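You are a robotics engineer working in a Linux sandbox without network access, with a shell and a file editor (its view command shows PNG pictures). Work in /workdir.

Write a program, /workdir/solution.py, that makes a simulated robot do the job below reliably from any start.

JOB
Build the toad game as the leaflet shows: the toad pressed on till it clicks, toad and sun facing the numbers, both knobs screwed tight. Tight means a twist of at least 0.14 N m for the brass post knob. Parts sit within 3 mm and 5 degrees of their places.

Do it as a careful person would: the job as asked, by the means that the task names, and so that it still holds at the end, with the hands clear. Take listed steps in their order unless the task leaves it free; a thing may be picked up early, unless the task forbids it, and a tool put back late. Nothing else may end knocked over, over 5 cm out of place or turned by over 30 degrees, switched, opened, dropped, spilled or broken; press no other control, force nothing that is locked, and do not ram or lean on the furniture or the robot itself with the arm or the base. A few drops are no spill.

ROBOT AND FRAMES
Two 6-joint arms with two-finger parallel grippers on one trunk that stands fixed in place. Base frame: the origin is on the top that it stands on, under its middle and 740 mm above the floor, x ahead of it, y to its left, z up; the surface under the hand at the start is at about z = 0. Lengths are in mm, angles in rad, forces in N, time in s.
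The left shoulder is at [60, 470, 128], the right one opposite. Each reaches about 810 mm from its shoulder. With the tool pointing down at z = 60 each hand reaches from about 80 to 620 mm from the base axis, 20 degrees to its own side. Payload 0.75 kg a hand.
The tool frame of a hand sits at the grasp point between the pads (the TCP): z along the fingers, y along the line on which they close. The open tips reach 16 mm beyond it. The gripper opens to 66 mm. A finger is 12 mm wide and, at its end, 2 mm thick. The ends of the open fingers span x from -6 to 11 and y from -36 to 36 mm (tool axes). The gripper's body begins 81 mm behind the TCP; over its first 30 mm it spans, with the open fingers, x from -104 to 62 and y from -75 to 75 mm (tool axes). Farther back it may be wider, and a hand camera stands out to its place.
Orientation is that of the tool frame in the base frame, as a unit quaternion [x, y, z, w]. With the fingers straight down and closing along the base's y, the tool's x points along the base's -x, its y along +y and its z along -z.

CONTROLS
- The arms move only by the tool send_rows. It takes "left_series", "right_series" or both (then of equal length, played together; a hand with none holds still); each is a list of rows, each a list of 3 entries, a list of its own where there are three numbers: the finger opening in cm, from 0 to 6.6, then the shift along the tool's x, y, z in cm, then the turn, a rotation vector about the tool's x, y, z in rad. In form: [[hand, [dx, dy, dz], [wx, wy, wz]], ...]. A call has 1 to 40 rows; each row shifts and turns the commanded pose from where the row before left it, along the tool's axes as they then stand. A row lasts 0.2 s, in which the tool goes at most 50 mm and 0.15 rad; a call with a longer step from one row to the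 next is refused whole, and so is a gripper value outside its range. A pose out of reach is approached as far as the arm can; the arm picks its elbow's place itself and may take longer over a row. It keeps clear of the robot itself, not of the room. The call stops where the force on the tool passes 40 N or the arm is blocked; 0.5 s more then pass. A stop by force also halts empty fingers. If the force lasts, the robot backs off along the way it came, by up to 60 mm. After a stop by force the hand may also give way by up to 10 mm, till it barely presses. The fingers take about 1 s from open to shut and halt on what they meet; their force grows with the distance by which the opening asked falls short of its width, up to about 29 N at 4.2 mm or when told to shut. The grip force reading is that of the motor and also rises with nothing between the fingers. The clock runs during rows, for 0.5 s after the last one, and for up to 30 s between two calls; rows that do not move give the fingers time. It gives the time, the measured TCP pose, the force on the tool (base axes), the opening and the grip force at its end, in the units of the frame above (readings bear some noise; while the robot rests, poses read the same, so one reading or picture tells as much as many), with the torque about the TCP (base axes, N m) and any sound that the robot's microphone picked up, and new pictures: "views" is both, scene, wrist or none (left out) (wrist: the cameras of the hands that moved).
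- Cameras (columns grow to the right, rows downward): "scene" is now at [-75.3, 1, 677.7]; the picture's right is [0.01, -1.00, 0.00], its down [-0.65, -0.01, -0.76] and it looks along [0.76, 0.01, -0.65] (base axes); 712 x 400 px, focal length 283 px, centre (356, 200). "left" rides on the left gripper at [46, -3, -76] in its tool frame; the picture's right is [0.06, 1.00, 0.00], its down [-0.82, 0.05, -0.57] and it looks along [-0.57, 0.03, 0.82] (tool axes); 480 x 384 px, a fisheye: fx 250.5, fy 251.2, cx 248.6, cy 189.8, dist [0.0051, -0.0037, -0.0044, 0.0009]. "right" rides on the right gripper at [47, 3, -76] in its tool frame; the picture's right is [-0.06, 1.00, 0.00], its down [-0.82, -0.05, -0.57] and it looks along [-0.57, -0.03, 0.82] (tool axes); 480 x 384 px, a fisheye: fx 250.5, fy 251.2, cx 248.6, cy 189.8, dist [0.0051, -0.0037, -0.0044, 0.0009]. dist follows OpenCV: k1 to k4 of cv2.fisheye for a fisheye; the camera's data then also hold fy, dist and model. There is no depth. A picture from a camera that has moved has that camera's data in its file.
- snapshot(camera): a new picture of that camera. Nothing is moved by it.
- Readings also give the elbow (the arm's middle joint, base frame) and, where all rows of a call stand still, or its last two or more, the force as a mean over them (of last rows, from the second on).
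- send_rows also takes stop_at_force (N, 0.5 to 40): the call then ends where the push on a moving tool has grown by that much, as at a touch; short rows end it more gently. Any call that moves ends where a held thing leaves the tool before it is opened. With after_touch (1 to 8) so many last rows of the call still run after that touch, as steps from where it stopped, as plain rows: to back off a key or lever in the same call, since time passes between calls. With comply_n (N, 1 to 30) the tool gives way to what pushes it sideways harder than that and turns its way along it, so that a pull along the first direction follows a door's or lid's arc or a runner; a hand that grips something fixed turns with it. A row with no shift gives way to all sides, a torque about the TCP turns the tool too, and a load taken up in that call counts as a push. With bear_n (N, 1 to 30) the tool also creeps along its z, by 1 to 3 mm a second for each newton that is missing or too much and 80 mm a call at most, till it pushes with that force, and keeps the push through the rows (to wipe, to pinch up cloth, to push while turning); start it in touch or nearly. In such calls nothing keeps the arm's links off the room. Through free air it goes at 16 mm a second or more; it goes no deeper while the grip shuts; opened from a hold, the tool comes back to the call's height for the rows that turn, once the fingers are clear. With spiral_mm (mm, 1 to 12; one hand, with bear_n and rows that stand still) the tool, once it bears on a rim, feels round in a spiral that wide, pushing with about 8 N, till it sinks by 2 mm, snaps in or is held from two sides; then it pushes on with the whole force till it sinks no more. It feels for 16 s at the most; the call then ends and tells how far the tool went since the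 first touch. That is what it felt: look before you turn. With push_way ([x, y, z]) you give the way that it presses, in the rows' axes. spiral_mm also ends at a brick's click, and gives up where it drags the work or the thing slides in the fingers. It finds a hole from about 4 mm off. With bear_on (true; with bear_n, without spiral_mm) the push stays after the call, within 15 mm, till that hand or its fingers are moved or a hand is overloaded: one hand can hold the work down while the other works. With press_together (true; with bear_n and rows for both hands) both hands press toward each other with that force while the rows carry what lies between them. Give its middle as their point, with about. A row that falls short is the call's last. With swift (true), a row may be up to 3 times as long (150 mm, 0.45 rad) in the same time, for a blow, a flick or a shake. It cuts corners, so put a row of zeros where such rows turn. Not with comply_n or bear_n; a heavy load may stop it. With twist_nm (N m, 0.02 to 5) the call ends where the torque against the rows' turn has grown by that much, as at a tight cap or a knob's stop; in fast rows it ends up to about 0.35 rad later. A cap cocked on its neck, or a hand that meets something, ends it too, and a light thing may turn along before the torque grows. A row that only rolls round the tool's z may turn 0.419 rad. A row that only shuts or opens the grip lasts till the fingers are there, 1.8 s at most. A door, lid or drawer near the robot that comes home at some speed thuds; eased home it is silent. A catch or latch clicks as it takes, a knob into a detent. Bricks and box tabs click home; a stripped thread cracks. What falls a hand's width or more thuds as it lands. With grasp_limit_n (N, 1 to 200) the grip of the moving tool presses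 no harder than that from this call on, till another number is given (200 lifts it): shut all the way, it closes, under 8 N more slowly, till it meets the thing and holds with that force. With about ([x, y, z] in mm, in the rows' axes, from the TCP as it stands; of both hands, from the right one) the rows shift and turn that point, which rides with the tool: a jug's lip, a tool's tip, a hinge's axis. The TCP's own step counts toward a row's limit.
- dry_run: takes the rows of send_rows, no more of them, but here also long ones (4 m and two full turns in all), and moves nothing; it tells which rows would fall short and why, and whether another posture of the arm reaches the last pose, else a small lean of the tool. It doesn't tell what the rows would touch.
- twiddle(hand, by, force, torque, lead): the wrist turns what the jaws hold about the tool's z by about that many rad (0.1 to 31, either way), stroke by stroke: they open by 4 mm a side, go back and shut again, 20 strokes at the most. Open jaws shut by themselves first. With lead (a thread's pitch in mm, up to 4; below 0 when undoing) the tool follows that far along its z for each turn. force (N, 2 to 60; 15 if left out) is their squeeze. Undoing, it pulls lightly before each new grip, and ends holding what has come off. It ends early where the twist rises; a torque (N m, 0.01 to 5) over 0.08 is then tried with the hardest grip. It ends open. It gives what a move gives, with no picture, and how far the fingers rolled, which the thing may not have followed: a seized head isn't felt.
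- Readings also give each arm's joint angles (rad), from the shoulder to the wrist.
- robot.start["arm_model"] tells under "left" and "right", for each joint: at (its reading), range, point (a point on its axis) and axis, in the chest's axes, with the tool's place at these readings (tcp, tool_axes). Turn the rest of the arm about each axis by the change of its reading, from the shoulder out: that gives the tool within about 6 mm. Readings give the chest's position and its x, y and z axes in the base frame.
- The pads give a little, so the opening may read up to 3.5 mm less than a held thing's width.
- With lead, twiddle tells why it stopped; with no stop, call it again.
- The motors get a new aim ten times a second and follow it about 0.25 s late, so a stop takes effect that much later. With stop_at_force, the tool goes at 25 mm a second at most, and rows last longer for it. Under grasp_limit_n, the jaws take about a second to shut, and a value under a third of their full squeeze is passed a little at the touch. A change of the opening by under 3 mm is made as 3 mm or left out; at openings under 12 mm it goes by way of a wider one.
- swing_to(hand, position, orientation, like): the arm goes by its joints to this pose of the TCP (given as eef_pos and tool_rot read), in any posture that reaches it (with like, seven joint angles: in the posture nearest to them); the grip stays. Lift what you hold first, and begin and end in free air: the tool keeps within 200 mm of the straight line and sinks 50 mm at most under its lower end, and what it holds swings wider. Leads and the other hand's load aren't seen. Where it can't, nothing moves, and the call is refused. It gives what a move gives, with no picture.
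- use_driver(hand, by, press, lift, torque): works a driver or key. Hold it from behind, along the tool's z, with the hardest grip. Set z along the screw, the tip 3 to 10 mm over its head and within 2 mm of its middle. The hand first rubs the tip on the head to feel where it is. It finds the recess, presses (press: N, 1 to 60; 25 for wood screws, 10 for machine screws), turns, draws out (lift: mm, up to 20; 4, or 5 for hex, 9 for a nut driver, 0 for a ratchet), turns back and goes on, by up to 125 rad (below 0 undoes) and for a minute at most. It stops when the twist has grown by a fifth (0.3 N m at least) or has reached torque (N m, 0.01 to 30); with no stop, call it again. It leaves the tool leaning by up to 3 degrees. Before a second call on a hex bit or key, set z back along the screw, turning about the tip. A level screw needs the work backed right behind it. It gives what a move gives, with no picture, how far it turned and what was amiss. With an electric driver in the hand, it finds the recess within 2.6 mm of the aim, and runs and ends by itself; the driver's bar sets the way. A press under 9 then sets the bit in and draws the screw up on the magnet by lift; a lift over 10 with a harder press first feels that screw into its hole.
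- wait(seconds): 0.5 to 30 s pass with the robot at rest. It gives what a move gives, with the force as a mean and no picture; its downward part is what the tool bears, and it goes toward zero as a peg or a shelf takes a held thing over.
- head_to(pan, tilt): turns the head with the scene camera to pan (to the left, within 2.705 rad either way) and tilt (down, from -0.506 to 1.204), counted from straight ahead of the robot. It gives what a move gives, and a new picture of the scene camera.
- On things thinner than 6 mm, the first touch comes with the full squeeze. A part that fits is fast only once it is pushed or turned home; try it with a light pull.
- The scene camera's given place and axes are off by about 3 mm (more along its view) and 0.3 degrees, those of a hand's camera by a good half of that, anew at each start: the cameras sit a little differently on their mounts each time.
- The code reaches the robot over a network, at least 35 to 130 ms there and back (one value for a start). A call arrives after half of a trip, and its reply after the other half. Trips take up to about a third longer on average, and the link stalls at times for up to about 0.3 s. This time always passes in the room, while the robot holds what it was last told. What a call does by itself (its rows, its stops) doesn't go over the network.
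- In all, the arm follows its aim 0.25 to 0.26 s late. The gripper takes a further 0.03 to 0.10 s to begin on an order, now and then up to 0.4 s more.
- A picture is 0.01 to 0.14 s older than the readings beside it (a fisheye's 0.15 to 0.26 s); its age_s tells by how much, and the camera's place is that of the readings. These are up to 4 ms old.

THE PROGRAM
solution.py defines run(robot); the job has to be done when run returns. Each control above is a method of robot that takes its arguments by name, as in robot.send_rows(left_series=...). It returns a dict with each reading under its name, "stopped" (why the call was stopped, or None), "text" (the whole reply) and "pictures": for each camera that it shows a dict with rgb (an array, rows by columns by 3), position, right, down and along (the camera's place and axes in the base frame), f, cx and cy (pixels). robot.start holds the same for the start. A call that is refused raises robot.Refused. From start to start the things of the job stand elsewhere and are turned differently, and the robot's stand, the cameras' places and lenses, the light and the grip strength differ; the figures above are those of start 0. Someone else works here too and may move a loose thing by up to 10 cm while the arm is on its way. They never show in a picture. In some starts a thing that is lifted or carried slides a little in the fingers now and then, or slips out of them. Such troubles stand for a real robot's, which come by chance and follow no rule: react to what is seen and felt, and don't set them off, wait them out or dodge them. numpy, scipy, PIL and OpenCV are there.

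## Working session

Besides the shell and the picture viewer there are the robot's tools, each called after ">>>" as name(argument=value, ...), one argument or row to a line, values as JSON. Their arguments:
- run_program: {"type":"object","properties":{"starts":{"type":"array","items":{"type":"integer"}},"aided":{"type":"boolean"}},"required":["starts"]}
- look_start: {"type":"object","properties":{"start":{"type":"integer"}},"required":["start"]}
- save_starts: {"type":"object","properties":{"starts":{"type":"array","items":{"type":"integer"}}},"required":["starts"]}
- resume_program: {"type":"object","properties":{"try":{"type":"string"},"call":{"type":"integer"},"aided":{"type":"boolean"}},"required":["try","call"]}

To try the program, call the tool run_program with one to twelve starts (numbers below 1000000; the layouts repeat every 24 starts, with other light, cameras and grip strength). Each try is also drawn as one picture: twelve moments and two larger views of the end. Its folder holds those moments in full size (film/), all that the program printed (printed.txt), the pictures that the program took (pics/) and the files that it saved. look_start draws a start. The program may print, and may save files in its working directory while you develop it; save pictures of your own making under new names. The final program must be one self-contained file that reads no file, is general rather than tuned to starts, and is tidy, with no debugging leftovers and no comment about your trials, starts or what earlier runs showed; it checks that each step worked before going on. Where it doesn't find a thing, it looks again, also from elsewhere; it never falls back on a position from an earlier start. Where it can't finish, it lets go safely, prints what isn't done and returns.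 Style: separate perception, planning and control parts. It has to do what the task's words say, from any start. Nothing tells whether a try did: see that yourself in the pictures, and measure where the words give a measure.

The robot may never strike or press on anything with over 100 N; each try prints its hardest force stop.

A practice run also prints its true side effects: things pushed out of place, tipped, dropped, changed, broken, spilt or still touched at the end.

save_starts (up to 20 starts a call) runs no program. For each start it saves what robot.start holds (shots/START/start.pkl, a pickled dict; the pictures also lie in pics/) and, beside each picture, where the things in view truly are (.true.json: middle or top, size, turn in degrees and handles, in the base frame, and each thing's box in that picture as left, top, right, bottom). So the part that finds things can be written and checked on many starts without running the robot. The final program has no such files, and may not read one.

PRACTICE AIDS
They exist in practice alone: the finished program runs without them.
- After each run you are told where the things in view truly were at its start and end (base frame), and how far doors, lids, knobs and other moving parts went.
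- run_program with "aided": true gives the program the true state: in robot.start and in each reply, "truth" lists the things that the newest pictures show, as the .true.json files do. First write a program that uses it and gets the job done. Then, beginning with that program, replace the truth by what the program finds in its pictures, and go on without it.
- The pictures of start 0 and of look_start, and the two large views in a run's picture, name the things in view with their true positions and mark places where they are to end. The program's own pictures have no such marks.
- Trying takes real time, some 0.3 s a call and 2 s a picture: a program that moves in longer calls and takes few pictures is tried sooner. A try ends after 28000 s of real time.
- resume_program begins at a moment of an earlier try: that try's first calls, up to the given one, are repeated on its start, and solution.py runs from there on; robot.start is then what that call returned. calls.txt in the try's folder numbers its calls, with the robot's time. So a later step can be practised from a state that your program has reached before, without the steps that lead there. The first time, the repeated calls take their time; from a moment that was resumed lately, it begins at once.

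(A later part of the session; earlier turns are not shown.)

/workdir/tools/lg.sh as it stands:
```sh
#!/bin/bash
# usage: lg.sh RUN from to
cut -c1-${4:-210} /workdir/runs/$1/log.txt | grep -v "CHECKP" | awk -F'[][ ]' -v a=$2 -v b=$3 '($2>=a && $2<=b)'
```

```bash
cd /workdir; tools/lg.sh 050_start153 535 575 190; echo ....; tools/lg.sh 050_start153 712 750 210
```

```text
[537 905 1188] sight wheel True [0.84 0.82] (433.6 -12.8 77.1 | -88.8 0.0 135.3) 
[537 905 1188] observed 2 x -0.6..-0.6 y -0.5..-0.4 z 26.6..26.8 (-0.57 -0.05 -0.67 | -0.08 0.77 -0.30) [0.94 0.92]
[543 912 1199] lowered (0.09 -0.11 -0.28 | -0.51 -0.48 0.26) [-4.6 -4.6  0. ]
[546 916 1204] ROUTE wheel left fit 2.7 pad[ 0  0 11] lean20 w22 (473.2 79.9 72.9 | -0.1 0.1 -87.1) None
[551 926 1212] sight wheel False [0.42 0.42] (454.0 7.3 74.1 | -0.7 -0.3 135.8) 
[551 926 1212]   true wheel [447.0, -1.0, 77.0] -46.0 90 [66.0, 88.0] believed (454.0 7.3 74.1 | -0.7 -0.3 135.8) [454.   7.  85.]
[551 926 1212] PRINT Trouble: the wheel is not where it was.
[552 926 1213] table [('cabinet', 0.93), ('deck tray', 0.94), ('leaflet', 0.74), ('board tray', 0.93)]
[556 937 1223] search wheel True (445.9 -3.1 69.4 | 16.8 18.1 123.4) [0.82 0.92]
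[559 943 1231] search wheel True (447.2 0.9 66.2 | 0.0 0.0 133.6) [0.75 0.96]
[559 943 1232] ROUTE wheel left fit 4.0 pad[ 0  0 13] lean20 w22 (472.2 79.9 73.0 | -0.0 -0.0 -87.0) None
[563 956 1241] sight wheel True [0.87 0.94] (447.5 0.9 66.5 | 0.0 0.2 134.1) 
[564 958 1242] settle miss left 2.4 [ 0.2 -1.1  2.1] [-4.2  6.2 -0.9] q [ 0.89  0.67  0.99 -0.03  1.13  0.1 ] dq [ -0.   3. -11.   4.   7.   0.] bias [ 0.  0.  3. -0.  0.  3.]
[566 959 1244] sight wheel True [0.87 0.94] (448.8 2.6 66.6 | 0.0 0.2 133.7) 
[569 963 1248] fingers 0 [18.7]
[572 966 1252] sight wheel True [0.79 0.93] (449.4 0.9 91.1 | -0.8 -0.6 133.5) 
[572 966 1252] ROUTE wheel left fit 1.5 pad[ 0  0 12] lean21 w19 (474.9 81.3 73.1 | -0.0 0.1 92.6) None
[575 970 1258] sight wheel True [0.81 0.92] (474.5 81.9 106.6 | 0.2 0.8 92.2) 
....
[713 1149 1498] watch x 0.7..0.8 y 0.6..0.9 z 0.5..1.1 | x 0.6..0.7 y -0.1..0.3 z -0.0..0.9 [0.87 0.7 ]
[713 1149 1499] sight bridge True [0.87 0.7 ] (475.9 9.4 66.5 | 1.1 -0.6 -87.4) x 0.6..0.7 y -0.1..0.3 z -0.1..0.9
[713 1149 1499]   true cabinet [426.0, 76.0, 59.0] 93.0 0 [0.0, 117.0] believed (426.3 78.5 -0.0 | 0.0 0.0 93.0) [426.  79.  58.]
[713 1149 1499]   true bridge [475.0, 8.0, 84.0] 93.0 0 [66.0, 103.0] believed (475.7 10.1 66.1 | 0.0 -0.0 -87.1) [476.  10.  84.]
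[713 1149 1499]   true bridge [468.0, 148.0, 84.0] 93.0 0 [66.0, 103.0] believed (468.1 149.6 66.0 | -0.1 0.0 92.8) [468. 150.  84.]
[713 1149 1499] ===== build_in sun board
[714 1149 1502] table [('cabinet', 0.93), ('deck tray', 0.93), ('leaflet', 0.73), ('board tray', 0.94)]
[714 1149 1502] ROUTE sun board left fit 0.8 pad[ 0  0 94] lean15 w6 (327.2 73.1 66.0 | -0.0 0.0 93.0) None
[718 1162 1511] sight sun board True [0.92 0.85] (405.1 386.9 5.0 | 0.0 -0.0 85.9) 
[719 1164 1513] settle miss left 4.4 [3.4 0.2 2.8] [ 0.4 -0.5  2.9] q [ 0.08  0.03  1.88  0.28  1.23 -1.66] dq [ -3.   5. -16.   2.   7.  -2.] bias [ 3. -8. 18. -2. -9.  4.]
[721 1165 1515] sight sun board True [0.91 0.91] (404.6 386.3 5.0 | -0.0 -0.0 86.2) 
[724 1169 1517] settle miss left 4.5 [3.4 0.2 2.9] [3.1 0.9 0.1] q [ 0.09  0.06  1.93  0.28  1.16 -1.66] dq [ -2.   2. -13.   0.   3.   2.] bias [ 3. -8. 18. -2. -9.  4.]
[724 1169 1517] PRINT Trouble: the hand did not get round the sun board.
[729 1174 1521] table [('cabinet', 0.94), ('deck tray', 0.93), ('leaflet', 0.75), ('board tray', 0.95)]
[729 1174 1521] ROUTE sun board left fit 0.8 pad[ 0  0 94] lean15 w6 (327.3 72.8 66.0 | -0.0 0.0 92.9) None
[733 1184 1528] sight sun board True [0.84 0.83] (404.3 386.2 5.0 | -0.0 -0.0 85.9) 
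[734 1186 1529] settle miss left 2.7 [1.9 0.9 1.6] [0.5 0.5 2.7] q [0.06 0.03 1.9  0.28 1.23 1.47] dq [-4.  2. -8.  3.  3.  1.] bias [ 3. -5. 13. -1. -7.  4.]
[736 1187 1531] sight sun board True [0.85 0.87] (404.0 386.3 5.0 | -0.0 0.0 85.8) 
[740 1192 1534] fingers 0 [5.1]
[743 1194 1538] sight sun board True [0.92 0.7 ] (404.2 386.3 29.5 | -0.1 0.4 85.8) 
[743 1194 1538] ROUTE sun board left fit 0.7 pad[ 0  0 94] lean14 w5 (327.3 72.8 66.0 | 0.0 0.0 92.9) None
[747 1201 1545] sight sun board True [0.95 0.8 ] (328.4 73.1 120.3 | 0.0 -0.0 92.8) 
```

```bash
cd /workdir; ls; ls src tools; wc -l src/*; cp -r src /tmp/src_bak8
```

```text
pics
runs
shots
solution.py
src
start0
tools
view
src:
a_geometry.py
b_models.py
c_vision.py
d_scene.py
e_kinematics.py
f_planner.py
g_routes.py
h_station.py
i_skills.py
j_job.py

tools:
__pycache__
all.sh
build.py
crop.py
dev.py
ed.py
hook.py
kin.py
lg.sh
m1.py
m2.py
m3.py
m4.py
m5.py
m6.py
m7.py
m8.py
mm.py
mont.py
mv.py
old_geometry.py
old_vision.py
plot.py
sim.py
t1.py
t10.py
t11.py
t12.py
t13.py
t14.py
t15.py
t16.py
t17.py
t18.py
t19.py
t2.py
t20.py
t21.py
t22.py
t23.py
t24.py
t25.py
t26.py
t27.py
t28.py
t3.py
t30.py
t4.py
t5.py
t6.py
t7.py
t8.py
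t9.py
tab.py
x_drag.py
x_err.py
x_fit.py
x_fric.py
x_full.py
x_k2.py
x_k3.py
x_knob.py
x_lag.py
x_model.py
x_near.py
x_r.py
x_survey.py
x_wig.py
   300 src/a_geometry.py
   206 src/b_models.py
   381 src/c_vision.py
   325 src/d_scene.py
   149 src/e_kinematics.py
   234 src/f_planner.py
   249 src/g_routes.py
   308 src/h_station.py
   489 src/i_skills.py
   122 src/j_job.py
  2763 total
```

```bash
cd /workdir; cat src/h_station.py
```

```text
# =============================================================================
# CONTROL: the arms and cameras
# =============================================================================
class Arm:
    """One arm: its readings, what is believed of its true pose, and what it holds.

    The true pose follows from the read joint angles, their constant errors, and a drift that holds
    near the posture in which it was last seen. Postures are true joint angles.
    """
    # In rad: for each 100 mm of the hand's lever about a joint, and the least friction.
    SAG, DRAG, FRICTION = 1e-3 * np.array([(0, 4.1, 2.0, 9.0, 4.0, 0), (0, 2.6, 2.0, 0, 0, 0), (2.6, 4.0, 3.0, 2.0, 2.2, 2.5)])
    DRIFT_MM, DRIFT_DEG, DRIFT_REACH, DRIFT_SHARED = 2.0, 0.5, 350.0, 45.0

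    def __init__(self, side, start):
        self.side = side
        self.linkage = Linkage(np.add(start["chest position"], start["arm_model"][side]["point"][1]))
        self.errors = [Link(np.eye(4)) for _ in JOINT_AXES]
        self.picture, self.commanded, self.adrift = Picture(start["pictures"][side]), self.reported(start), True
        self.nominal_mount = inv(self.commanded) @ self.picture.reported
        self.mount, self.drift = Link(self.nominal_mount), Link(np.eye(4))
        self.bias, self.ways = np.zeros(6), np.zeros(6)
        self.read, self.drift_origin, self.anchor = np.zeros(6), np.zeros(6), (np.zeros(6), np.eye(4))
        self.asked, self.load, self.tare, self._blinds = OPEN, None, np.eye(4), {}
        self.note(start)
        self.sight_fingers()

    def sight_fingers(self):
        """Finds the camera's true place on the hand from the fingers' edges in its picture."""
        fingers = Item(Shape(finger_solids(self.opening), 1.5), [])
        matches = fit([(View(self.picture, [self.mount], [fingers]), fingers)], {self.mount: (2.5, 0.2)}, (11, 8, 5.6, *COARSE_FIT))
        self.mount.set(self.mount.T if support(matches) > 0.55 else self.nominal_mount)

    def reported(self, reply):
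        return pose(Rotation.from_quat(reply[self.side + "_tool_rot"]).as_matrix(), reply[self.side + "_eef_pos"])

    def note(self, reply):
        self.opening, self.force = reply[self.side + "_grip_width"], np.array(reply[self.side + "_force"])
        self.reading = self.reported(reply)
        self.twist = -self.reading[:3, 2] @ reply[self.side + "_ft_torque"]
        self.note_pose(self.reading @ self.tare)

    def note_picture(self, picture):
        """The camera's place is given more finely than the tool's, so later readings are counted from it."""
        self.tare = inv(self.reading) @ picture.reported @ inv(self.nominal_mount)
        self.note_pose(self.reading @ self.tare)

    def note_pose(self, T):
        read = self.linkage.joints(T, limited=False)
        if joint_distance(read, self.read) < 0.15:
            return
        drift, self.read = self.drift_at(read + self.offsets), read
        if joint_distance(self.posture, self.drift_origin) > self.DRIFT_SHARED:
            self.drift, self.drift_origin = Link(drift), self.posture
        joints = [Link(length @ turn(axis, angle)) for length, axis, angle in zip(self.linkage.lengths, JOINT_AXES, self.linkage.signs * read)]
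        self.chain = [*itertools.chain(*zip(joints, self.errors)), Link(shift(z=HAND)), self.drift]

    @property
    def offsets(self):
        return self.linkage.signs * [rotvec(link.T) @ axis for link, axis in zip(self.errors, JOINT_AXES)]

    @property
    def posture(self):
        return self.read + self.offsets

    @property
    def T(self):
        return chain_pose(self.chain)

    def _kept(self, posture):
        return math.exp(-(joint_distance(posture, self.anchor[0]) / self.DRIFT_REACH) ** 2)

    def drift_at(self, posture):
        if self.drift.covariance.any():
            self.anchor = (self.posture, self.drift.T)
        return blend(np.eye(4), self.anchor[1], self._kept(posture))

    @property
    def free(self):
        doubt = math.sqrt(1 - 0.85 * self._kept(self.posture) ** 2) if not self.drift.covariance.any() else 1.0
        return {self.drift: (self.DRIFT_MM * doubt, self.DRIFT_DEG * doubt)}

    def posture_for(self, T):
        """The posture that brings the tool truly to a pose."""
        rough = self.linkage.joints(T, limited=False)
        return self.linkage.joints(T @ inv(self.drift_at(rough)), limited=False)

    def miss(self, T):
        """How far the pads are from where a pose of the tool has them; or the foot of a load, whose height counts less."""
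        if self.load is None:
            return max(norm(apply(self.T, PAD) - apply(T, PAD)), 60 * gap_between(self.T, T)[1])
        marks = apply(self.load.in_hand, self.load.shape.marks)
        return np.abs((apply(self.T, marks) - apply(T, marks)) * (1, 1, 0.35)).max()

    def figure(self, without=()):
        opening = max(self.opening, self.asked)
        if self.load is None or self.load in without:
            return Figure(self.linkage, opening)
        return Figure(self.linkage, opening, self.load.shape, self.load.in_hand)

    def items(self):
        hand = hand_shape(2 * round(self.opening / 2))
        return [Item(UPPER_ARM_SHAPE, self.chain[:4]), Item(FOREARM_SHAPE, self.chain[:6]), Item(hand, self.chain)]

    def blind(self):
        """Where the fingers stand in the picture of the hand's camera."""
        key = round(self.opening)
        if key not in self._blinds:
            fingers = Item(Shape(finger_solids(key), 8.0), [])
            depth = View(self.picture, [self.mount]).depth_map([fingers], step=2)
            self._blinds[key] = cv2.dilate(np.isfinite(depth).astype(np.uint8), np.ones((9, 9), np.uint8))
        return self._blinds[key]

    def lags(self, postures):
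        """How far gravity draws each joint beyond its command, and how far friction holds it back."""
        frames = self.linkage.frames(postures)
        hand = frames[5][..., :3, 3] + 70 * frames[5][..., :3, 2]
        levers = self.linkage.signs * np.stack([np.sum(np.cross(EZ, hand - T[..., :3, 3]) * (T[..., :3, :3] @ axis), axis=-1)
                                                for T, axis in zip(frames, JOINT_AXES)], axis=-1) / 100
        return self.SAG * levers + self.bias, np.maximum(self.DRAG * np.abs(levers), self.FRICTION)

    @property
    def slack(self):
        """The joint angles to command so that the arm stays where it is without strain."""
        return self.read - self.lags(self.read)[0]

    def commands(self, postures):
        """The poses to command so that the joints, which lag by their friction, pass through these postures."""
        lag = self.read - self.linkage.joints(self.commanded, limited=False)
        rest, self.ways, course = self.read, np.zeros(6), []
        for goal, sag, friction in zip(postures - self.offsets, *self.lags(postures)):
            moving = np.abs(goal - rest) * JOINT_WEIGHT > 0.15
            self.ways = np.where(moving, np.sign(goal - rest), self.ways)
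            lag = np.where(moving, sag - self.ways * friction, lag)
            rest = np.where(moving, goal, rest)
            course.append(rest - lag)
        return self.linkage.tool(np.array(course))

    def learn(self, goal):
        """Corrects the joints' lags by how far a free move has missed its goal."""
        self.bias = self.bias + 0.25 * np.clip(self.posture - goal, -0.007, 0.007) * np.abs(self.ways)


def eased(effort):
    """The shares of a move that are done after each row, for a move that would take so many rows at full pace."""
    count = max(1, math.floor(effort))
    while True:
        k = np.arange(count)
        speeds = np.minimum(1, np.minimum(k + 1, count - k) / 3)
        if speeds.sum() >= effort:
            return np.cumsum(speeds) / speeds.sum()
        count += 1


class Station:
    """The robot: it plays motions and takes views."""
    MM_PER_RAD, CALM_S, BLOCKED_MM = 290.0, 0.5, 4.0

    def __init__(self, robot, scene):
        self.robot, self.scene = robot, scene
        self.arms = [Arm(side, robot.start) for side in ("left", "right")]
        self.head, self.whites, self.swaying, self.sounds = Link(np.eye(4)), {}, False, ""

    def order(self, control, **arguments):
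        """Calls a control of the robot and notes its readings."""
        try:
            reply = getattr(self.robot, control)(**arguments)
        except self.robot.Refused as refusal:
            raise Trouble(f"the robot refused {control}: {refusal}") from None
        self.swaying = True
        self.sounds += "".join(line for line in reply["text"].splitlines() if line.startswith("heard"))
        for arm in self.arms:
            arm.note(reply)
        return reply

    def check_loads(self):
        """Notices when the fingers have lost what they held."""
        for arm in self.arms:
            thing = arm.load
            if thing is not None and thing.held and thing.carrier.arm is arm and arm.opening < 0.4 * thing.carrier.width:
                self.scene.forget(thing)
                arm.load = None
                raise Trouble(f"the {thing.kind} slipped out of the {arm.side} hand")

    def look(self, arm=None):
        """A view through a hand's camera, or through the scene camera."""
        camera = "scene" if arm is None else arm.side
        if self.swaying or any(other.load for other in self.arms):
            self.order("wait", seconds=self.CALM_S)
            self.swaying = False
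            self.check_loads()
        picture = Picture(self.robot.snapshot(camera=camera)["pictures"][camera])
        if arm is not None:
            arm.note_picture(picture)
        items = [thing.as_now() for thing in self.scene.things]
        items += [item for other in self.arms if other is not arm for item in other.items()]
        if arm is None:
            view = View(picture, [Link(picture.reported), Link(self.head.T)], items)
            view.free = {view.chain[1]: (1.0, 0.1)}
        else:
            view = View(picture, arm.chain + [arm.mount], items, arm.blind(), arm.free)
        picture.white = self.whites.get(camera, picture.white)
        self.scene.balance(view)
        self.whites[camera] = picture.white
        return view

    def play(self, courses, **options):
        """Commands the arms through poses, one a row if they are near enough; returns why they stopped short, if they did."""
        def steps(arm, poses):
            return np.round([step_between(A, B) for A, B in zip([arm.commanded, *poses], poses)], 9)

        def rows_needed(step):
            return int(max(norm(step[:3]) / 49, norm(step[3:]) / (0.147 if step[:5].any() else 0.415))) + 1

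        counts = np.max([[rows_needed(step) for step in steps(arm, course)] for arm, course in courses.items()], axis=0)
        series = {arm: steps(arm, [blend(A, B, (k + 1) / count) for A, B, count in zip([arm.commanded, *course], course, counts)
                                   for k in range(count)]) for arm, course in courses.items()}
        for first in range(0, counts.sum(), 40):
            rows = {arm.side + "_series": [[arm.asked / 10, (step[:3] / 10).tolist(), step[3:].tolist()] for step in rows[first:first + 40]]
                    for arm, rows in series.items()}
            reply = self.order("send_rows", **rows, **options)
            if reply["stopped"]:
                break
        for arm, course in courses.items():
            arm.commanded, arm.adrift = (arm.reported(reply), True) if reply["stopped"] else (course[-1], arm.adrift)
        self.check_loads()
        return reply["stopped"]

    def roll(self, arm, angle, pace, **options):
        """Turns a hand about its own axis, at a pace in rad a row; returns why it stopped short, if it did."""
        angles = np.linspace(0, angle, math.ceil(abs(angle) / pace) + 1)[1:]
        return self.play({arm: arm.commanded @ turn(EZ, angles)}, **options)

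    def swing(self, arm, T):
        """Commands an arm by its joints to a near pose, which it follows more exactly than a row."""
        like = np.insert(arm.linkage.joints(T, limited=False), 2, 0)
        reply = self.order("swing_to", hand=arm.side, position=T[:3, 3].tolist(), like=like.tolist(),
                           orientation=Rotation.from_matrix(T[:3, :3]).as_quat().tolist())
        arm.commanded, arm.adrift = (arm.reported(reply), True) if reply["stopped"] else (T, False)
        return reply["stopped"]

    def creep(self, courses):
        """Like play, but one pose after the other by the joints, as far as the robot allows that."""
        for arm, course in courses.items():
            for T in course:
                try:
                    stopped = self.swing(arm, T)
                except Trouble:
                    stopped = self.play({arm: [T]})
                self.check_loads()
                if stopped:
                    return stopped
        return None

    def recentre(self, arm):
        """Makes the commanded pose known again, at one in which the arm stays without strain."""
        arm.adrift = False
        self.swing(arm, arm.linkage.tool(arm.slack))

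    def follow(self, paths, pace=32.0, free=True, exact=False):
        """Moves the arms along closely spaced postures, at a pace in mm a row; returns why they stopped short."""
        efforts = []
        for arm, path in paths.items():
            tools = arm.linkage.tool(path)
            angles = Rotation.from_matrix((inv(tools[:-1]) @ tools[1:])[:, :3, :3]).magnitude()
            efforts += [np.linalg.norm(np.diff(tools[:, :3, 3], axis=0), axis=1), angles * self.MM_PER_RAD]
        marks = np.r_[0, np.cumsum(np.max(efforts, axis=0) + 1e-6)] / pace
        times = eased(marks[-1]) * marks[-1]
        courses = {arm: arm.commands(np.array([np.interp(times, marks, joint) for joint in path.T]).T) for arm, path in paths.items()}
        stopped = self.creep(courses) if exact else self.play(courses)
        for arm, path in paths.items() if free and not stopped else ():
            arm.learn(path[-1])
        return stopped

    def line(self, arm, T):
        """Postures along which the tool goes straight from where it is to a pose."""
        distance, angle = gap_between(arm.T, T)
        start, goal = arm.linkage.tool(arm.posture), arm.linkage.tool(arm.posture_for(T))
        shares = np.linspace(0, 1, 2 + int(max(distance, angle * self.MM_PER_RAD) / 5))
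        return arm.linkage.joints(np.array([blend(start, goal, share) for share in shares]), limited=False)

    def settle(self, arm, T, tolerance, tries):
        """Brings the tool straight to a pose, and corrects till it is there; returns by how much it misses."""
        bias = arm.bias
        for _ in range(tries):
            if arm.miss(T) < tolerance:
                break
            if self.follow({arm: self.line(arm, T)}, pace=16.0, exact=gap_between(arm.T, T)[0] < 7):
                raise Trouble(f"the {arm.side} hand met something")
        if arm.miss(T) > self.BLOCKED_MM:
            arm.bias = bias
        return arm.miss(T)

    def relax(self, arm):
        """Takes the strain off a hand that presses on something, without moving it."""
        if arm.adrift:
            self.recentre(arm)
        else:
            self.play({arm: [arm.linkage.tool(arm.slack)]})

    def bear(self, arm, force, rows=10, **options):
        """Pushes straight down with a force."""
        self.play({arm: [arm.commanded] * rows}, bear_n=force, push_way=(-arm.T[2, :3]).tolist(), **options)
        arm.adrift = True

    def set_fingers(self, arms, opening):
        for arm in arms:
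            arm.asked = opening
        self.play({arm: [arm.commanded] for arm in arms})
```

```bash
cd /workdir; cat src/i_skills.py | head -420
```

```text
# =============================================================================
# CONTROL: skills, which join planning, motion and looking
# =============================================================================
class Skills:
    """The moves that all skills build on."""

    def __init__(self, station, planner):
        self.station, self.planner, self.scene, self.arms = station, planner, station.scene, station.arms

    def travel(self, arm, goal, make_room=True):
        """Takes an arm to a posture by a free path; the other arm is parked if it is in the way."""
        if arm.adrift:
            self.station.recentre(arm)
        path = self.planner.path(arm, goal)
        if path is None and make_room:
            self.park(self.planner.other(arm))
            path = self.planner.path(arm, goal)
        if path is None:
            raise Trouble(f"the {arm.side} arm finds no free path")
        if self.station.follow({arm: np.vstack([joint_line(a, b) for a, b in zip(path, path[1:])])}):
            raise Trouble(f"the {arm.side} arm was stopped on its way")

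    def park(self, arm):
        rest = arm.linkage.joints(shift(300, arm.linkage.shoulder[1], 240) @ turn(EY, math.pi))
        if joint_distance(rest, arm.posture) > 30:
            self.travel(arm, rest, make_room=False)

    def make_room(self, arm, poses, gap):
        """Parks the other arm if it is empty and nearer than a gap to where this one is to go."""
        other = self.planner.other(arm)
        if other.load is None and self.planner.elbow_room(arm, poses) < gap:
            self.park(other)

    def approach(self, arm, T, *later):
        """Takes a hand to a pose from which it will go straight on to later ones."""
        self.make_room(arm, later, 16)
        self.travel(arm, arm.posture_for(T))

    def glide_to(self, arm, T, pace=16.0):
        self.make_room(arm, [T], min(5, self.planner.elbow_room(arm, [arm.T]) - 1))
        if self.station.follow({arm: self.station.line(arm, T)}, pace):
            raise Trouble(f"the {arm.side} hand met something")

    def open_wide(self, arm):
        """Takes the fingers of an empty hand out of its camera's way."""
        if arm.load is None and arm.asked < OPEN and self.planner.obstacles(arm).clearance(Figure(arm.linkage, OPEN), arm.posture)[0] > 4:
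            self.station.set_fingers([arm], OPEN)

    def look_at(self, arm, thing, target, views, later=()):
        """Adds a view of a thing, from a new side of a point, to earlier ones, if the arm gets there."""
        self.open_wide(arm)
        posture = self.planner.watch_post(arm, thing, target, views, later)
        if posture is not None:
            self.travel(arm, posture, make_room=not thing.held)
            views.append(self.station.look(arm))
            self.scene.refine(views, COARSE_FIT)

    def let_go(self, arm, spot=None):
        """Opens a hand and draws it back; its load stays on a spot, or with the other hand."""
        thing, arm.load = arm.load, None
        if spot is not None:
            thing.pass_to(spot.base, LEANING)
        self.station.relax(arm)
        self.station.set_fingers([arm], min(max(arm.asked, arm.opening + 14 * (arm.asked == 0)), OPEN))
        self.glide_to(arm, arm.T @ shift(z=-BACK_OFF))

    def withdraw(self, arm):
        """Takes a hand out from among the things, after something has gone wrong."""
        if arm.load is not None:
            self.station.relax(arm)
            if self.planner.obstacles().clearance(arm.figure(), arm.posture)[0] < 8:
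                self.glide_to(arm, moved(arm.T, self.planner.rise(arm) * EZ), pace=8.0)
        elif arm.asked == 0 or self.planner.obstacles(arm).clearance(arm.figure(), arm.posture)[0] < 12:
            self.let_go(arm)


class Scout(Skills):
    """Finds the things."""
    HEAD_TILT = 0.93

    def survey(self):
        """Finds the large things, learns the robot's own errors from them, and looks for the small ones; returns all parts."""
        views = self.calibrate(self.overview())
        parts = self.scene.all("deck", *RACKS)
        for kinds in (("toad", "wheel", "knob", "knob"), ("bridge", "bridge")):
            area, things = HAUNTS[kinds[0]], [Thing(kind) for kind in kinds]
            near = [view for view in views if view.shows_well(self.scene.spots(*area, 20)).mean() > 0.2]
            for thing in self.seek(things, area, near):
                thing.put(shift(*np.mean(area, axis=1)))
            parts += things
        return parts

    def overview(self):
        """Finds the large things in a view of the scene camera; if that fails, with the arms aside and the head turned otherwise."""
        for pan, tilt in ((0.0, 0.0), (0.0, -0.08), (0.12, 0.05), (-0.12, 0.05)):
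            self.station.order("head_to", pan=pan, tilt=self.HEAD_TILT + tilt)
            view = self.station.look()
            try:
                self.scene.find_large_things(view)
                return view
            except Trouble as trouble:
                print(f"Trouble: {trouble}.")
            for arm in self.arms:
                self.travel(arm, arm.linkage.joints(shift(250, arm.linkage.shoulder[1], 340) @ turn(EY, math.pi)))
        raise Trouble("the large things were not found")

    def calibrate(self, overview):
        """Finds the errors of the joint readings and of the cameras' places from views of the large things."""
        views, cabinet = [overview], self.scene.one("cabinet")
        loose = {thing.link: FLAT for thing in self.scene.all(*FURNITURE)}
        loose[overview.chain[1]] = (4.0, 0.4)
        for arm, tray in zip(self.arms, self.scene.all("board tray") + self.scene.all("deck")):
            loose.update({link: (1e-3, 3 * axis + 1e-4) for link, axis in zip(arm.errors, JOINT_AXES)})
            loose[arm.mount] = (0.45, 0.2)
            visited = []
            for landmark in (cabinet, cabinet, cabinet, tray, tray):
                visited.append(self.planner.viewpoint(arm, [landmark], (250, 300), 48, unlike=visited, tries=12))
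                self.travel(arm, visited[-1])
                view = self.station.look(arm)
                view.free = {arm.drift: (arm.DRIFT_MM, arm.DRIFT_DEG)}
                arm.drift.set(np.eye(4))
                if self.scene.orient(view, landmark, arm.drift, 9 if len(visited) < 4 else 5) > 0.6:
                    views.append(view)
                    if landmark is cabinet:
                        self.scene.locate(cabinet, views[1:], combos(cabinet.T, turns(EZ, 180)), SETTLED, keep=2)
                    self.scene.refine(views, COARSE_FIT[2:], loose)
            if sum(arm.mount in view.chain for view in views) < 3:
                raise Trouble(f"the {arm.side} hand's camera does not show the things as expected")
        self.station.head.set(overview.chain[1].T)
        return views

    def seek(self, things, area, views=(), fallen=False, looks=4):
        """Looks over an area, from more and more places, till some things are found; returns those that are not."""
        views, missing, unseen = list(views), list(things), self.scene.spots(*area, 20)
        for _ in range(looks):
            for view in views:
                unseen = unseen[~view.shows_well(unseen)]
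            unseen = unseen if len(unseen) > 5 else self.scene.spots(*area, 20)
            arm = self.arms[int(unseen[:, 1].mean() < 0)]
            posture = self.planner.outlook(arm, unseen)
            if posture is None or not missing:
                break
            self.open_wide(arm)
            self.travel(arm, posture)
            views.append(self.station.look(arm))
            self.scene.refine(views[-1:], COARSE_FIT)
            missing = [thing for thing in missing if not self.discover(thing, area, views, fallen)]
        return missing

    def discover(self, thing, area, views, fallen):
        """Searches views for a thing; one that may lie anyhow has to show in a close view too."""
        found = self.scene.search(thing, views, self.scene.spots(*area, 5), fallen)
        if found and fallen:
            try:
                self.look_at(self.arms[int(thing.middle[1] < 0)], thing, thing.middle, views)
            finally:
                self.scene.forget(thing)
            found = self.scene.search(thing, views, self.scene.spots(*area, 5), fallen)
        return found

    def find_again(self, thing):
        """Looks for a lost thing round the place where it was last, and then all over the table."""
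        near = np.clip(thing.middle[:2, None] + (-130, 130), TABLE[:, :1], TABLE[:, 1:])
        tiles = itertools.product(*(zip(cuts, cuts[1:]) for cuts in (np.linspace(*TABLE[0], 3), np.linspace(*TABLE[1], 5))))
        areas = [near, *sorted(tiles, key=lambda tile: norm(np.mean(tile, axis=1) - thing.middle[:2]))]
        for k, area in enumerate(areas):
            if not self.seek([thing], area, [] if thing.kind in SMALL else [self.station.look()], True, 2 if k else 4):
                return
        raise Trouble(f"the {thing.kind} was not found")

    def check_table(self):
        """Makes sure that the large things stand where they are thought to, and finds those again that do not."""
        def doubtful(view):
            self.scene.refine([view], COARSE_FIT)
            return [thing for thing in self.scene.all(*FURNITURE, "leaflet") if self.scene.evidence([view], thing)[0] < 0.5]

        if doubtful(self.station.look()):
            for arm in self.arms:
                self.park(arm)
            view = self.station.look()
            for thing in doubtful(view):
                if not self.scene.find_near(thing, view) and thing.kind == "cabinet":
                    raise Trouble("the cabinet was lost from sight")


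class Hauler(Skills):
    """Slides the cabinet over the table."""

    def drag(self, track, grips):
        """Slides the cabinet along a track by two of its posts."""
        station, cabinet = self.station, self.scene.one("cabinet")
        hands = list(zip(self.arms, grips))
        station.set_fingers(self.arms, POST_OPENING)
        for arm, grip in hands:
            self.travel(arm, arm.posture_for(moved(cabinet.T @ grip, POST_RISE * EZ)))
        views = [station.look(arm) for arm in self.arms]
        self.scene.refine(views, COARSE_FIT)
        if self.scene.evidence(views, cabinet)[0] < 0.55:
            return
        for rise in (POST_RISE - 5, POST_RISE - 15, 0):
            goals = {arm: arm.posture_for(moved(cabinet.T @ grip, rise * EZ)) for arm, grip in hands}
            stopped = station.follow({arm: np.linspace(arm.posture, goal, 8) for arm, goal in goals.items()}, 12)
            if stopped or rise == 0 and any(gap_between(arm.linkage.tool(goal), arm.linkage.tool(arm.posture))[0] > 8 for arm, goal in goals.items()):
                raise Trouble("a hand met the cabinet")
        station.set_fingers(self.arms, 0)
        if all(17 < arm.opening < 30 for arm in self.arms):
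            holds = [inv(track[0]) @ arm.linkage.tool(arm.posture) for arm in self.arms]
            station.follow({arm: arm.linkage.joints(track @ hold, limited=False) for arm, hold in zip(self.arms, holds)}, 16, free=False)
            ends = [arm.linkage.tool(arm.posture) @ inv(hold) for arm, hold in zip(self.arms, holds)]
            middle = blend(*ends, 0.5)
            cabinet.put(flat(*middle[:2, 3], yaw_of(middle)))
        station.set_fingers(self.arms, POST_OPENING)
        station.follow({arm: np.linspace(arm.posture, arm.posture_for(moved(arm.T, POST_RISE * EZ)), 8) for arm in self.arms}, 16)

    def place_cabinet(self, goal):
        """Slides the cabinet to a pose, in as many pulls as that takes."""
        cabinet = self.scene.one("cabinet")
        for _ in range(7):
            distance, angle = gap_between(cabinet.T, goal)
            if distance < 9 and angle < 4 * DEG:
                return
            self.drag(*self.planner.next_pull(goal))
            view = self.station.look()
            if not self.scene.find_near(cabinet, view):
                raise Trouble("the cabinet was lost from sight")
            self.scene.refine([view], COARSE_FIT, {thing.link: FLAT for thing in self.scene.all(*FURNITURE)})
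        raise Trouble("the cabinet did not come to its place")


class Fitter(Skills):
    """Takes the parts and builds them in."""
    ASIDES = np.array([(0, 0, 0)] * 2 + [(side * x, side * y, 0) for x, y in ((0, 0.9), (0.9, 0.4), (0, 1.8), (1.8, -0.4)) for side in SIGNS])

    def check_sight(self, thing, views):
        """Fits a thing, and what is round it, to new views; it must show about where it is thought to be."""
        self.scene.refine(views, COARSE_FIT)
        if thing.held and self.scene.evidence(views, thing)[0] < 0.75:
            self.scene.find_in_hand(thing, views)
            self.scene.refine(views)
        edges, colours = self.scene.evidence(views, thing)
        return edges > 0.5 and edges + 0.5 * colours > 0.72

    def miss(self, thing, what):
        """The trouble with a thing that was not there to be taken; one that lies about counts as lost."""
        if not thing.held:
            self.scene.forget(thing)
        return Trouble(f"the {thing.kind} {what}")

    def take(self, thing, hold):
        """Closes a hand on a thing, looking at it twice on the way in."""
        arm, grasp, station, views = hold.arm, hold.grasp, self.station, []
        station.set_fingers([arm], grasp.gape)
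        self.approach(arm, thing.T @ grasp.pose @ shift(z=-BACK_OFF), thing.T @ grasp.pose)
        for back in (22, 0):
            views.append(station.look(arm))
            if not self.check_sight(thing, views) or not self.scene.evidence(views[-1:], thing)[0] > 0.4:
                raise self.miss(thing, "is not where it was")
            miss = station.settle(arm, thing.T @ grasp.pose @ shift(z=-back), tolerance=1.5 if back else 0.8, tries=1 if back else 3)
        if miss > station.BLOCKED_MM:
            thing.failed_grasps.append(grasp.pose)
            raise Trouble(f"the hand did not get round the {thing.kind}")
        station.set_fingers([arm], 0)
        if not 0.7 * grasp.width - 1.2 < arm.opening < grasp.width + 7:
            thing.failed_grasps.append(grasp.pose)
            station.set_fingers([arm], max(grasp.gape, min(arm.opening + 8, OPEN)))
            self.let_go(arm)
            raise self.miss(thing, "was not gripped")
        aside = (arm.T @ shift(y=apply(inv(arm.T) @ thing.T @ grasp.pose, PAD)[1]))[:3, 3] - arm.T[:3, 3]
        thing.put(moved(thing.T, -aside))
        thing.pass_to(Grip(arm), FAST)
        thing.carrier.square_up(thing)
        arm.load = thing

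    def lift(self, arm):
        """Raises a hand straight up, till what it holds is clear of everything."""
        self.glide_to(arm, moved(arm.T, self.planner.rise(arm) * EZ))
        self.check_sight(arm.load, [self.station.look(arm)])

    def lower(self, thing, T, pace=4.0):
        """Lets a held thing down slowly, to where it may touch."""
        arm = thing.carrier.arm
        thing.carrier.renew()
        if self.station.follow({arm: self.station.line(arm, T)}, pace, free=False, exact=True):
            raise Trouble(f"the {thing.kind} was stopped on its way down")

    def check_room(self, thing, spot):
        """Makes sure that the hand can still bring a thing, as it now sits in the fingers, down on a spot."""
        if not self.planner.has_room(thing.carrier.arm, spot.tool(thing, 0)):
            raise Trouble(f"the {thing.kind} sits askew in the hand")

    def rest(self, thing, ground):
        """Sets a held thing down."""
        arm = thing.carrier.arm
        self.approach(arm, ground.tool(thing, LIFT), ground.tool(thing, 0))
        self.observe(thing, ground, LIFT, count=1)
        self.check_room(thing, ground)
        self.station.settle(arm, ground.tool(thing, 8), tolerance=1.5, tries=2)
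        self.lower(thing, ground.tool(thing, -2.5))
        self.let_go(arm, ground)
        thing.put(flat(*thing.T[:2, 3], yaw_of(thing.T), ground.T[2, 3]))
        self.scene.set_down(thing)

    def hand_over(self, thing, T, taker):
        giver = thing.carrier.arm
        self.travel(giver, giver.posture_for(T @ inv(thing.in_hand)))
        self.take(thing, taker)
        self.let_go(giver)

    def observe(self, thing, spot, height, count=2):
        """Views of a held thing over its place: through its own hand's camera, and through the other's from so many sides."""
        arm = thing.carrier.arm
        views = [self.station.look(arm)]
        self.check_sight(thing, views)
        later = [arm.posture_for(spot.tool(thing, 0) @ shift(z=-back)) for back in (0, BACK_OFF)]
        for _ in range(count):
            self.look_at(self.planner.other(arm), thing, apply(spot.T, height * EZ), views, later)
        if not self.check_sight(thing, views):
            raise Trouble(f"the {thing.kind} has shifted in the hand")
        if spot.base is not None and self.scene.evidence(views, spot.base)[0] < 0.45:
            raise Trouble(f"the {spot.base.kind} is not where it was")
        return views

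    def watch(self, thing, earlier=()):
        """Looks through both hands' cameras, and fits what shows to these and to earlier views; returns the views that hold."""
        views = [self.station.look(arm) for arm in self.arms]
        self.scene.refine([*earlier, *views], COARSE_FIT[1:])
        if not thing.held or self.scene.evidence(views, thing)[0] > 0.48:
            return [*earlier, *views]
        if not self.check_sight(thing, views):
            raise Trouble(f"the {thing.kind} has shifted in the hand")
        return views

    def aim(self, thing, spot, height, views, aside):
        """Brings a held thing to a height over its place, as the cameras see it; returns the views so far."""
        for _ in range(4):
            self.check_room(thing, spot)
            self.station.settle(thing.carrier.arm, spot.tool(thing, height, aside), tolerance=0.55, tries=6)
            views = self.watch(thing, views)
            if np.abs(spot.misses(thing)[:, :2] - aside[:2]).max() < 0.9:
                break
        return views

    def pass_lip(self, thing, spot, lip, views):
        """Lowers a held thing past a height at which it may catch; where it does, it is raised and aimed anew."""
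        arm = thing.carrier.arm
        for aside in self.ASIDES:
            views = self.aim(thing, spot, lip + 3, views, aside)
            self.lower(thing, spot.tool(thing, lip - 7, aside))
            views = self.watch(thing)
            if spot.misses(thing)[:, 2].max() < lip - 3.5:
                return views
            self.glide_to(arm, spot.tool(thing, lip + 6), pace=8.0)
        raise Trouble(f"the {thing.kind} does not go in")

    def insert(self, thing, spot, lips):
        """Brings a held thing into its place, past the heights at which it may catch."""
        arm = thing.carrier.arm
        self.approach(arm, spot.tool(thing, lips[0] + 15), spot.tool(thing, 0))
        self.station.settle(arm, spot.tool(thing, lips[0] + 15), tolerance=1.5, tries=3)
        views = self.observe(thing, spot, lips[0] + 5)
        for lip in lips:
            views = self.pass_lip(thing, spot, lip, views)
        self.lower(thing, spot.tool(thing, 3.0 if thing.kind == "knob" else -2.5), pace=6.0)

    def check_seat(self, thing, spot):
        """Looks whether a part that was let go sits in its place; it is then taken as built in."""
        views = self.watch(thing)
        self.scene.locate(thing, views, np.array([thing.T, spot.T]), LEANING, keep=2)
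        if not self.check_sight(thing, views):
            raise self.miss(thing, "is not where it was let go")
        if not spot.seats(thing):
            raise Trouble(f"the {thing.kind} does not sit in its place")
        thing.pin(Spot(spot.base, thing.T) if thing.kind == "wheel" else spot)

    def fetch(self, thing, step, place, bearer=None):
        """Gets a part, by whatever legs that takes, into a hand that can put it into a place, or into a bearer's; returns the spot."""
        base, last_way = self.scene.one(step.base), None
        for _ in range(12):
            route = Router(self.planner, thing, base.T @ place, step.lips[0]).route(last_way)
            if not thing.held:
                self.take(thing, route.hold)
                self.lift(route.hold.arm)
                continue
            if route.way == "fit" or route.way == "rest" and route.hold.arm is bearer:
                return Spot(base, route.target)
            if route.way == "rest":
                self.rest(thing, Spot(self.scene.ground(route.target[None, :3, 3])[1][0], route.target))
            else:
                self.hand_over(thing, route.target, route.taker)
            last_way = route.way
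        raise Trouble(f"the {thing.kind} did not get into a hand that can fit it")


class Fastener(Skills):
    """Presses the toad on and screws the knobs down."""
    KNOB_GAPE, KNOB_GRIP_Z, THREAD_Z, TIGHT_NM = 38.0, 20.5, 6.0, 0.21

    def clicked(self):
        return any(word in self.station.sounds for word in ("snap", "click"))

    def press_toad(self, toad):
        """Presses on the toad's back with the fingertips till it clicks."""
        station = self.station
        arm, tool = self.planner.press_post(toad)
        station.set_fingers([arm], 24)
        self.approach(arm, toad.T @ shift(z=30) @ tool, toad.T @ tool)
        self.scene.refine([station.look(arm)], COARSE_FIT)
        station.settle(arm, toad.T @ tool, tolerance=1.0, tries=4)
        station.bear(arm, 30)
        for depth in (26, 34, 42):
            if not self.clicked():
                station.relax(arm)
                station.follow({arm: station.line(arm, moved(arm.T, -depth * EZ))}, 3.0, free=False)
        station.relax(arm)
        station.set_fingers([arm], 40)
        self.glide_to(arm, moved(arm.T, 35 * EZ))
        if not self.clicked():
            raise Trouble("the toad did not click")

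    @staticmethod
```

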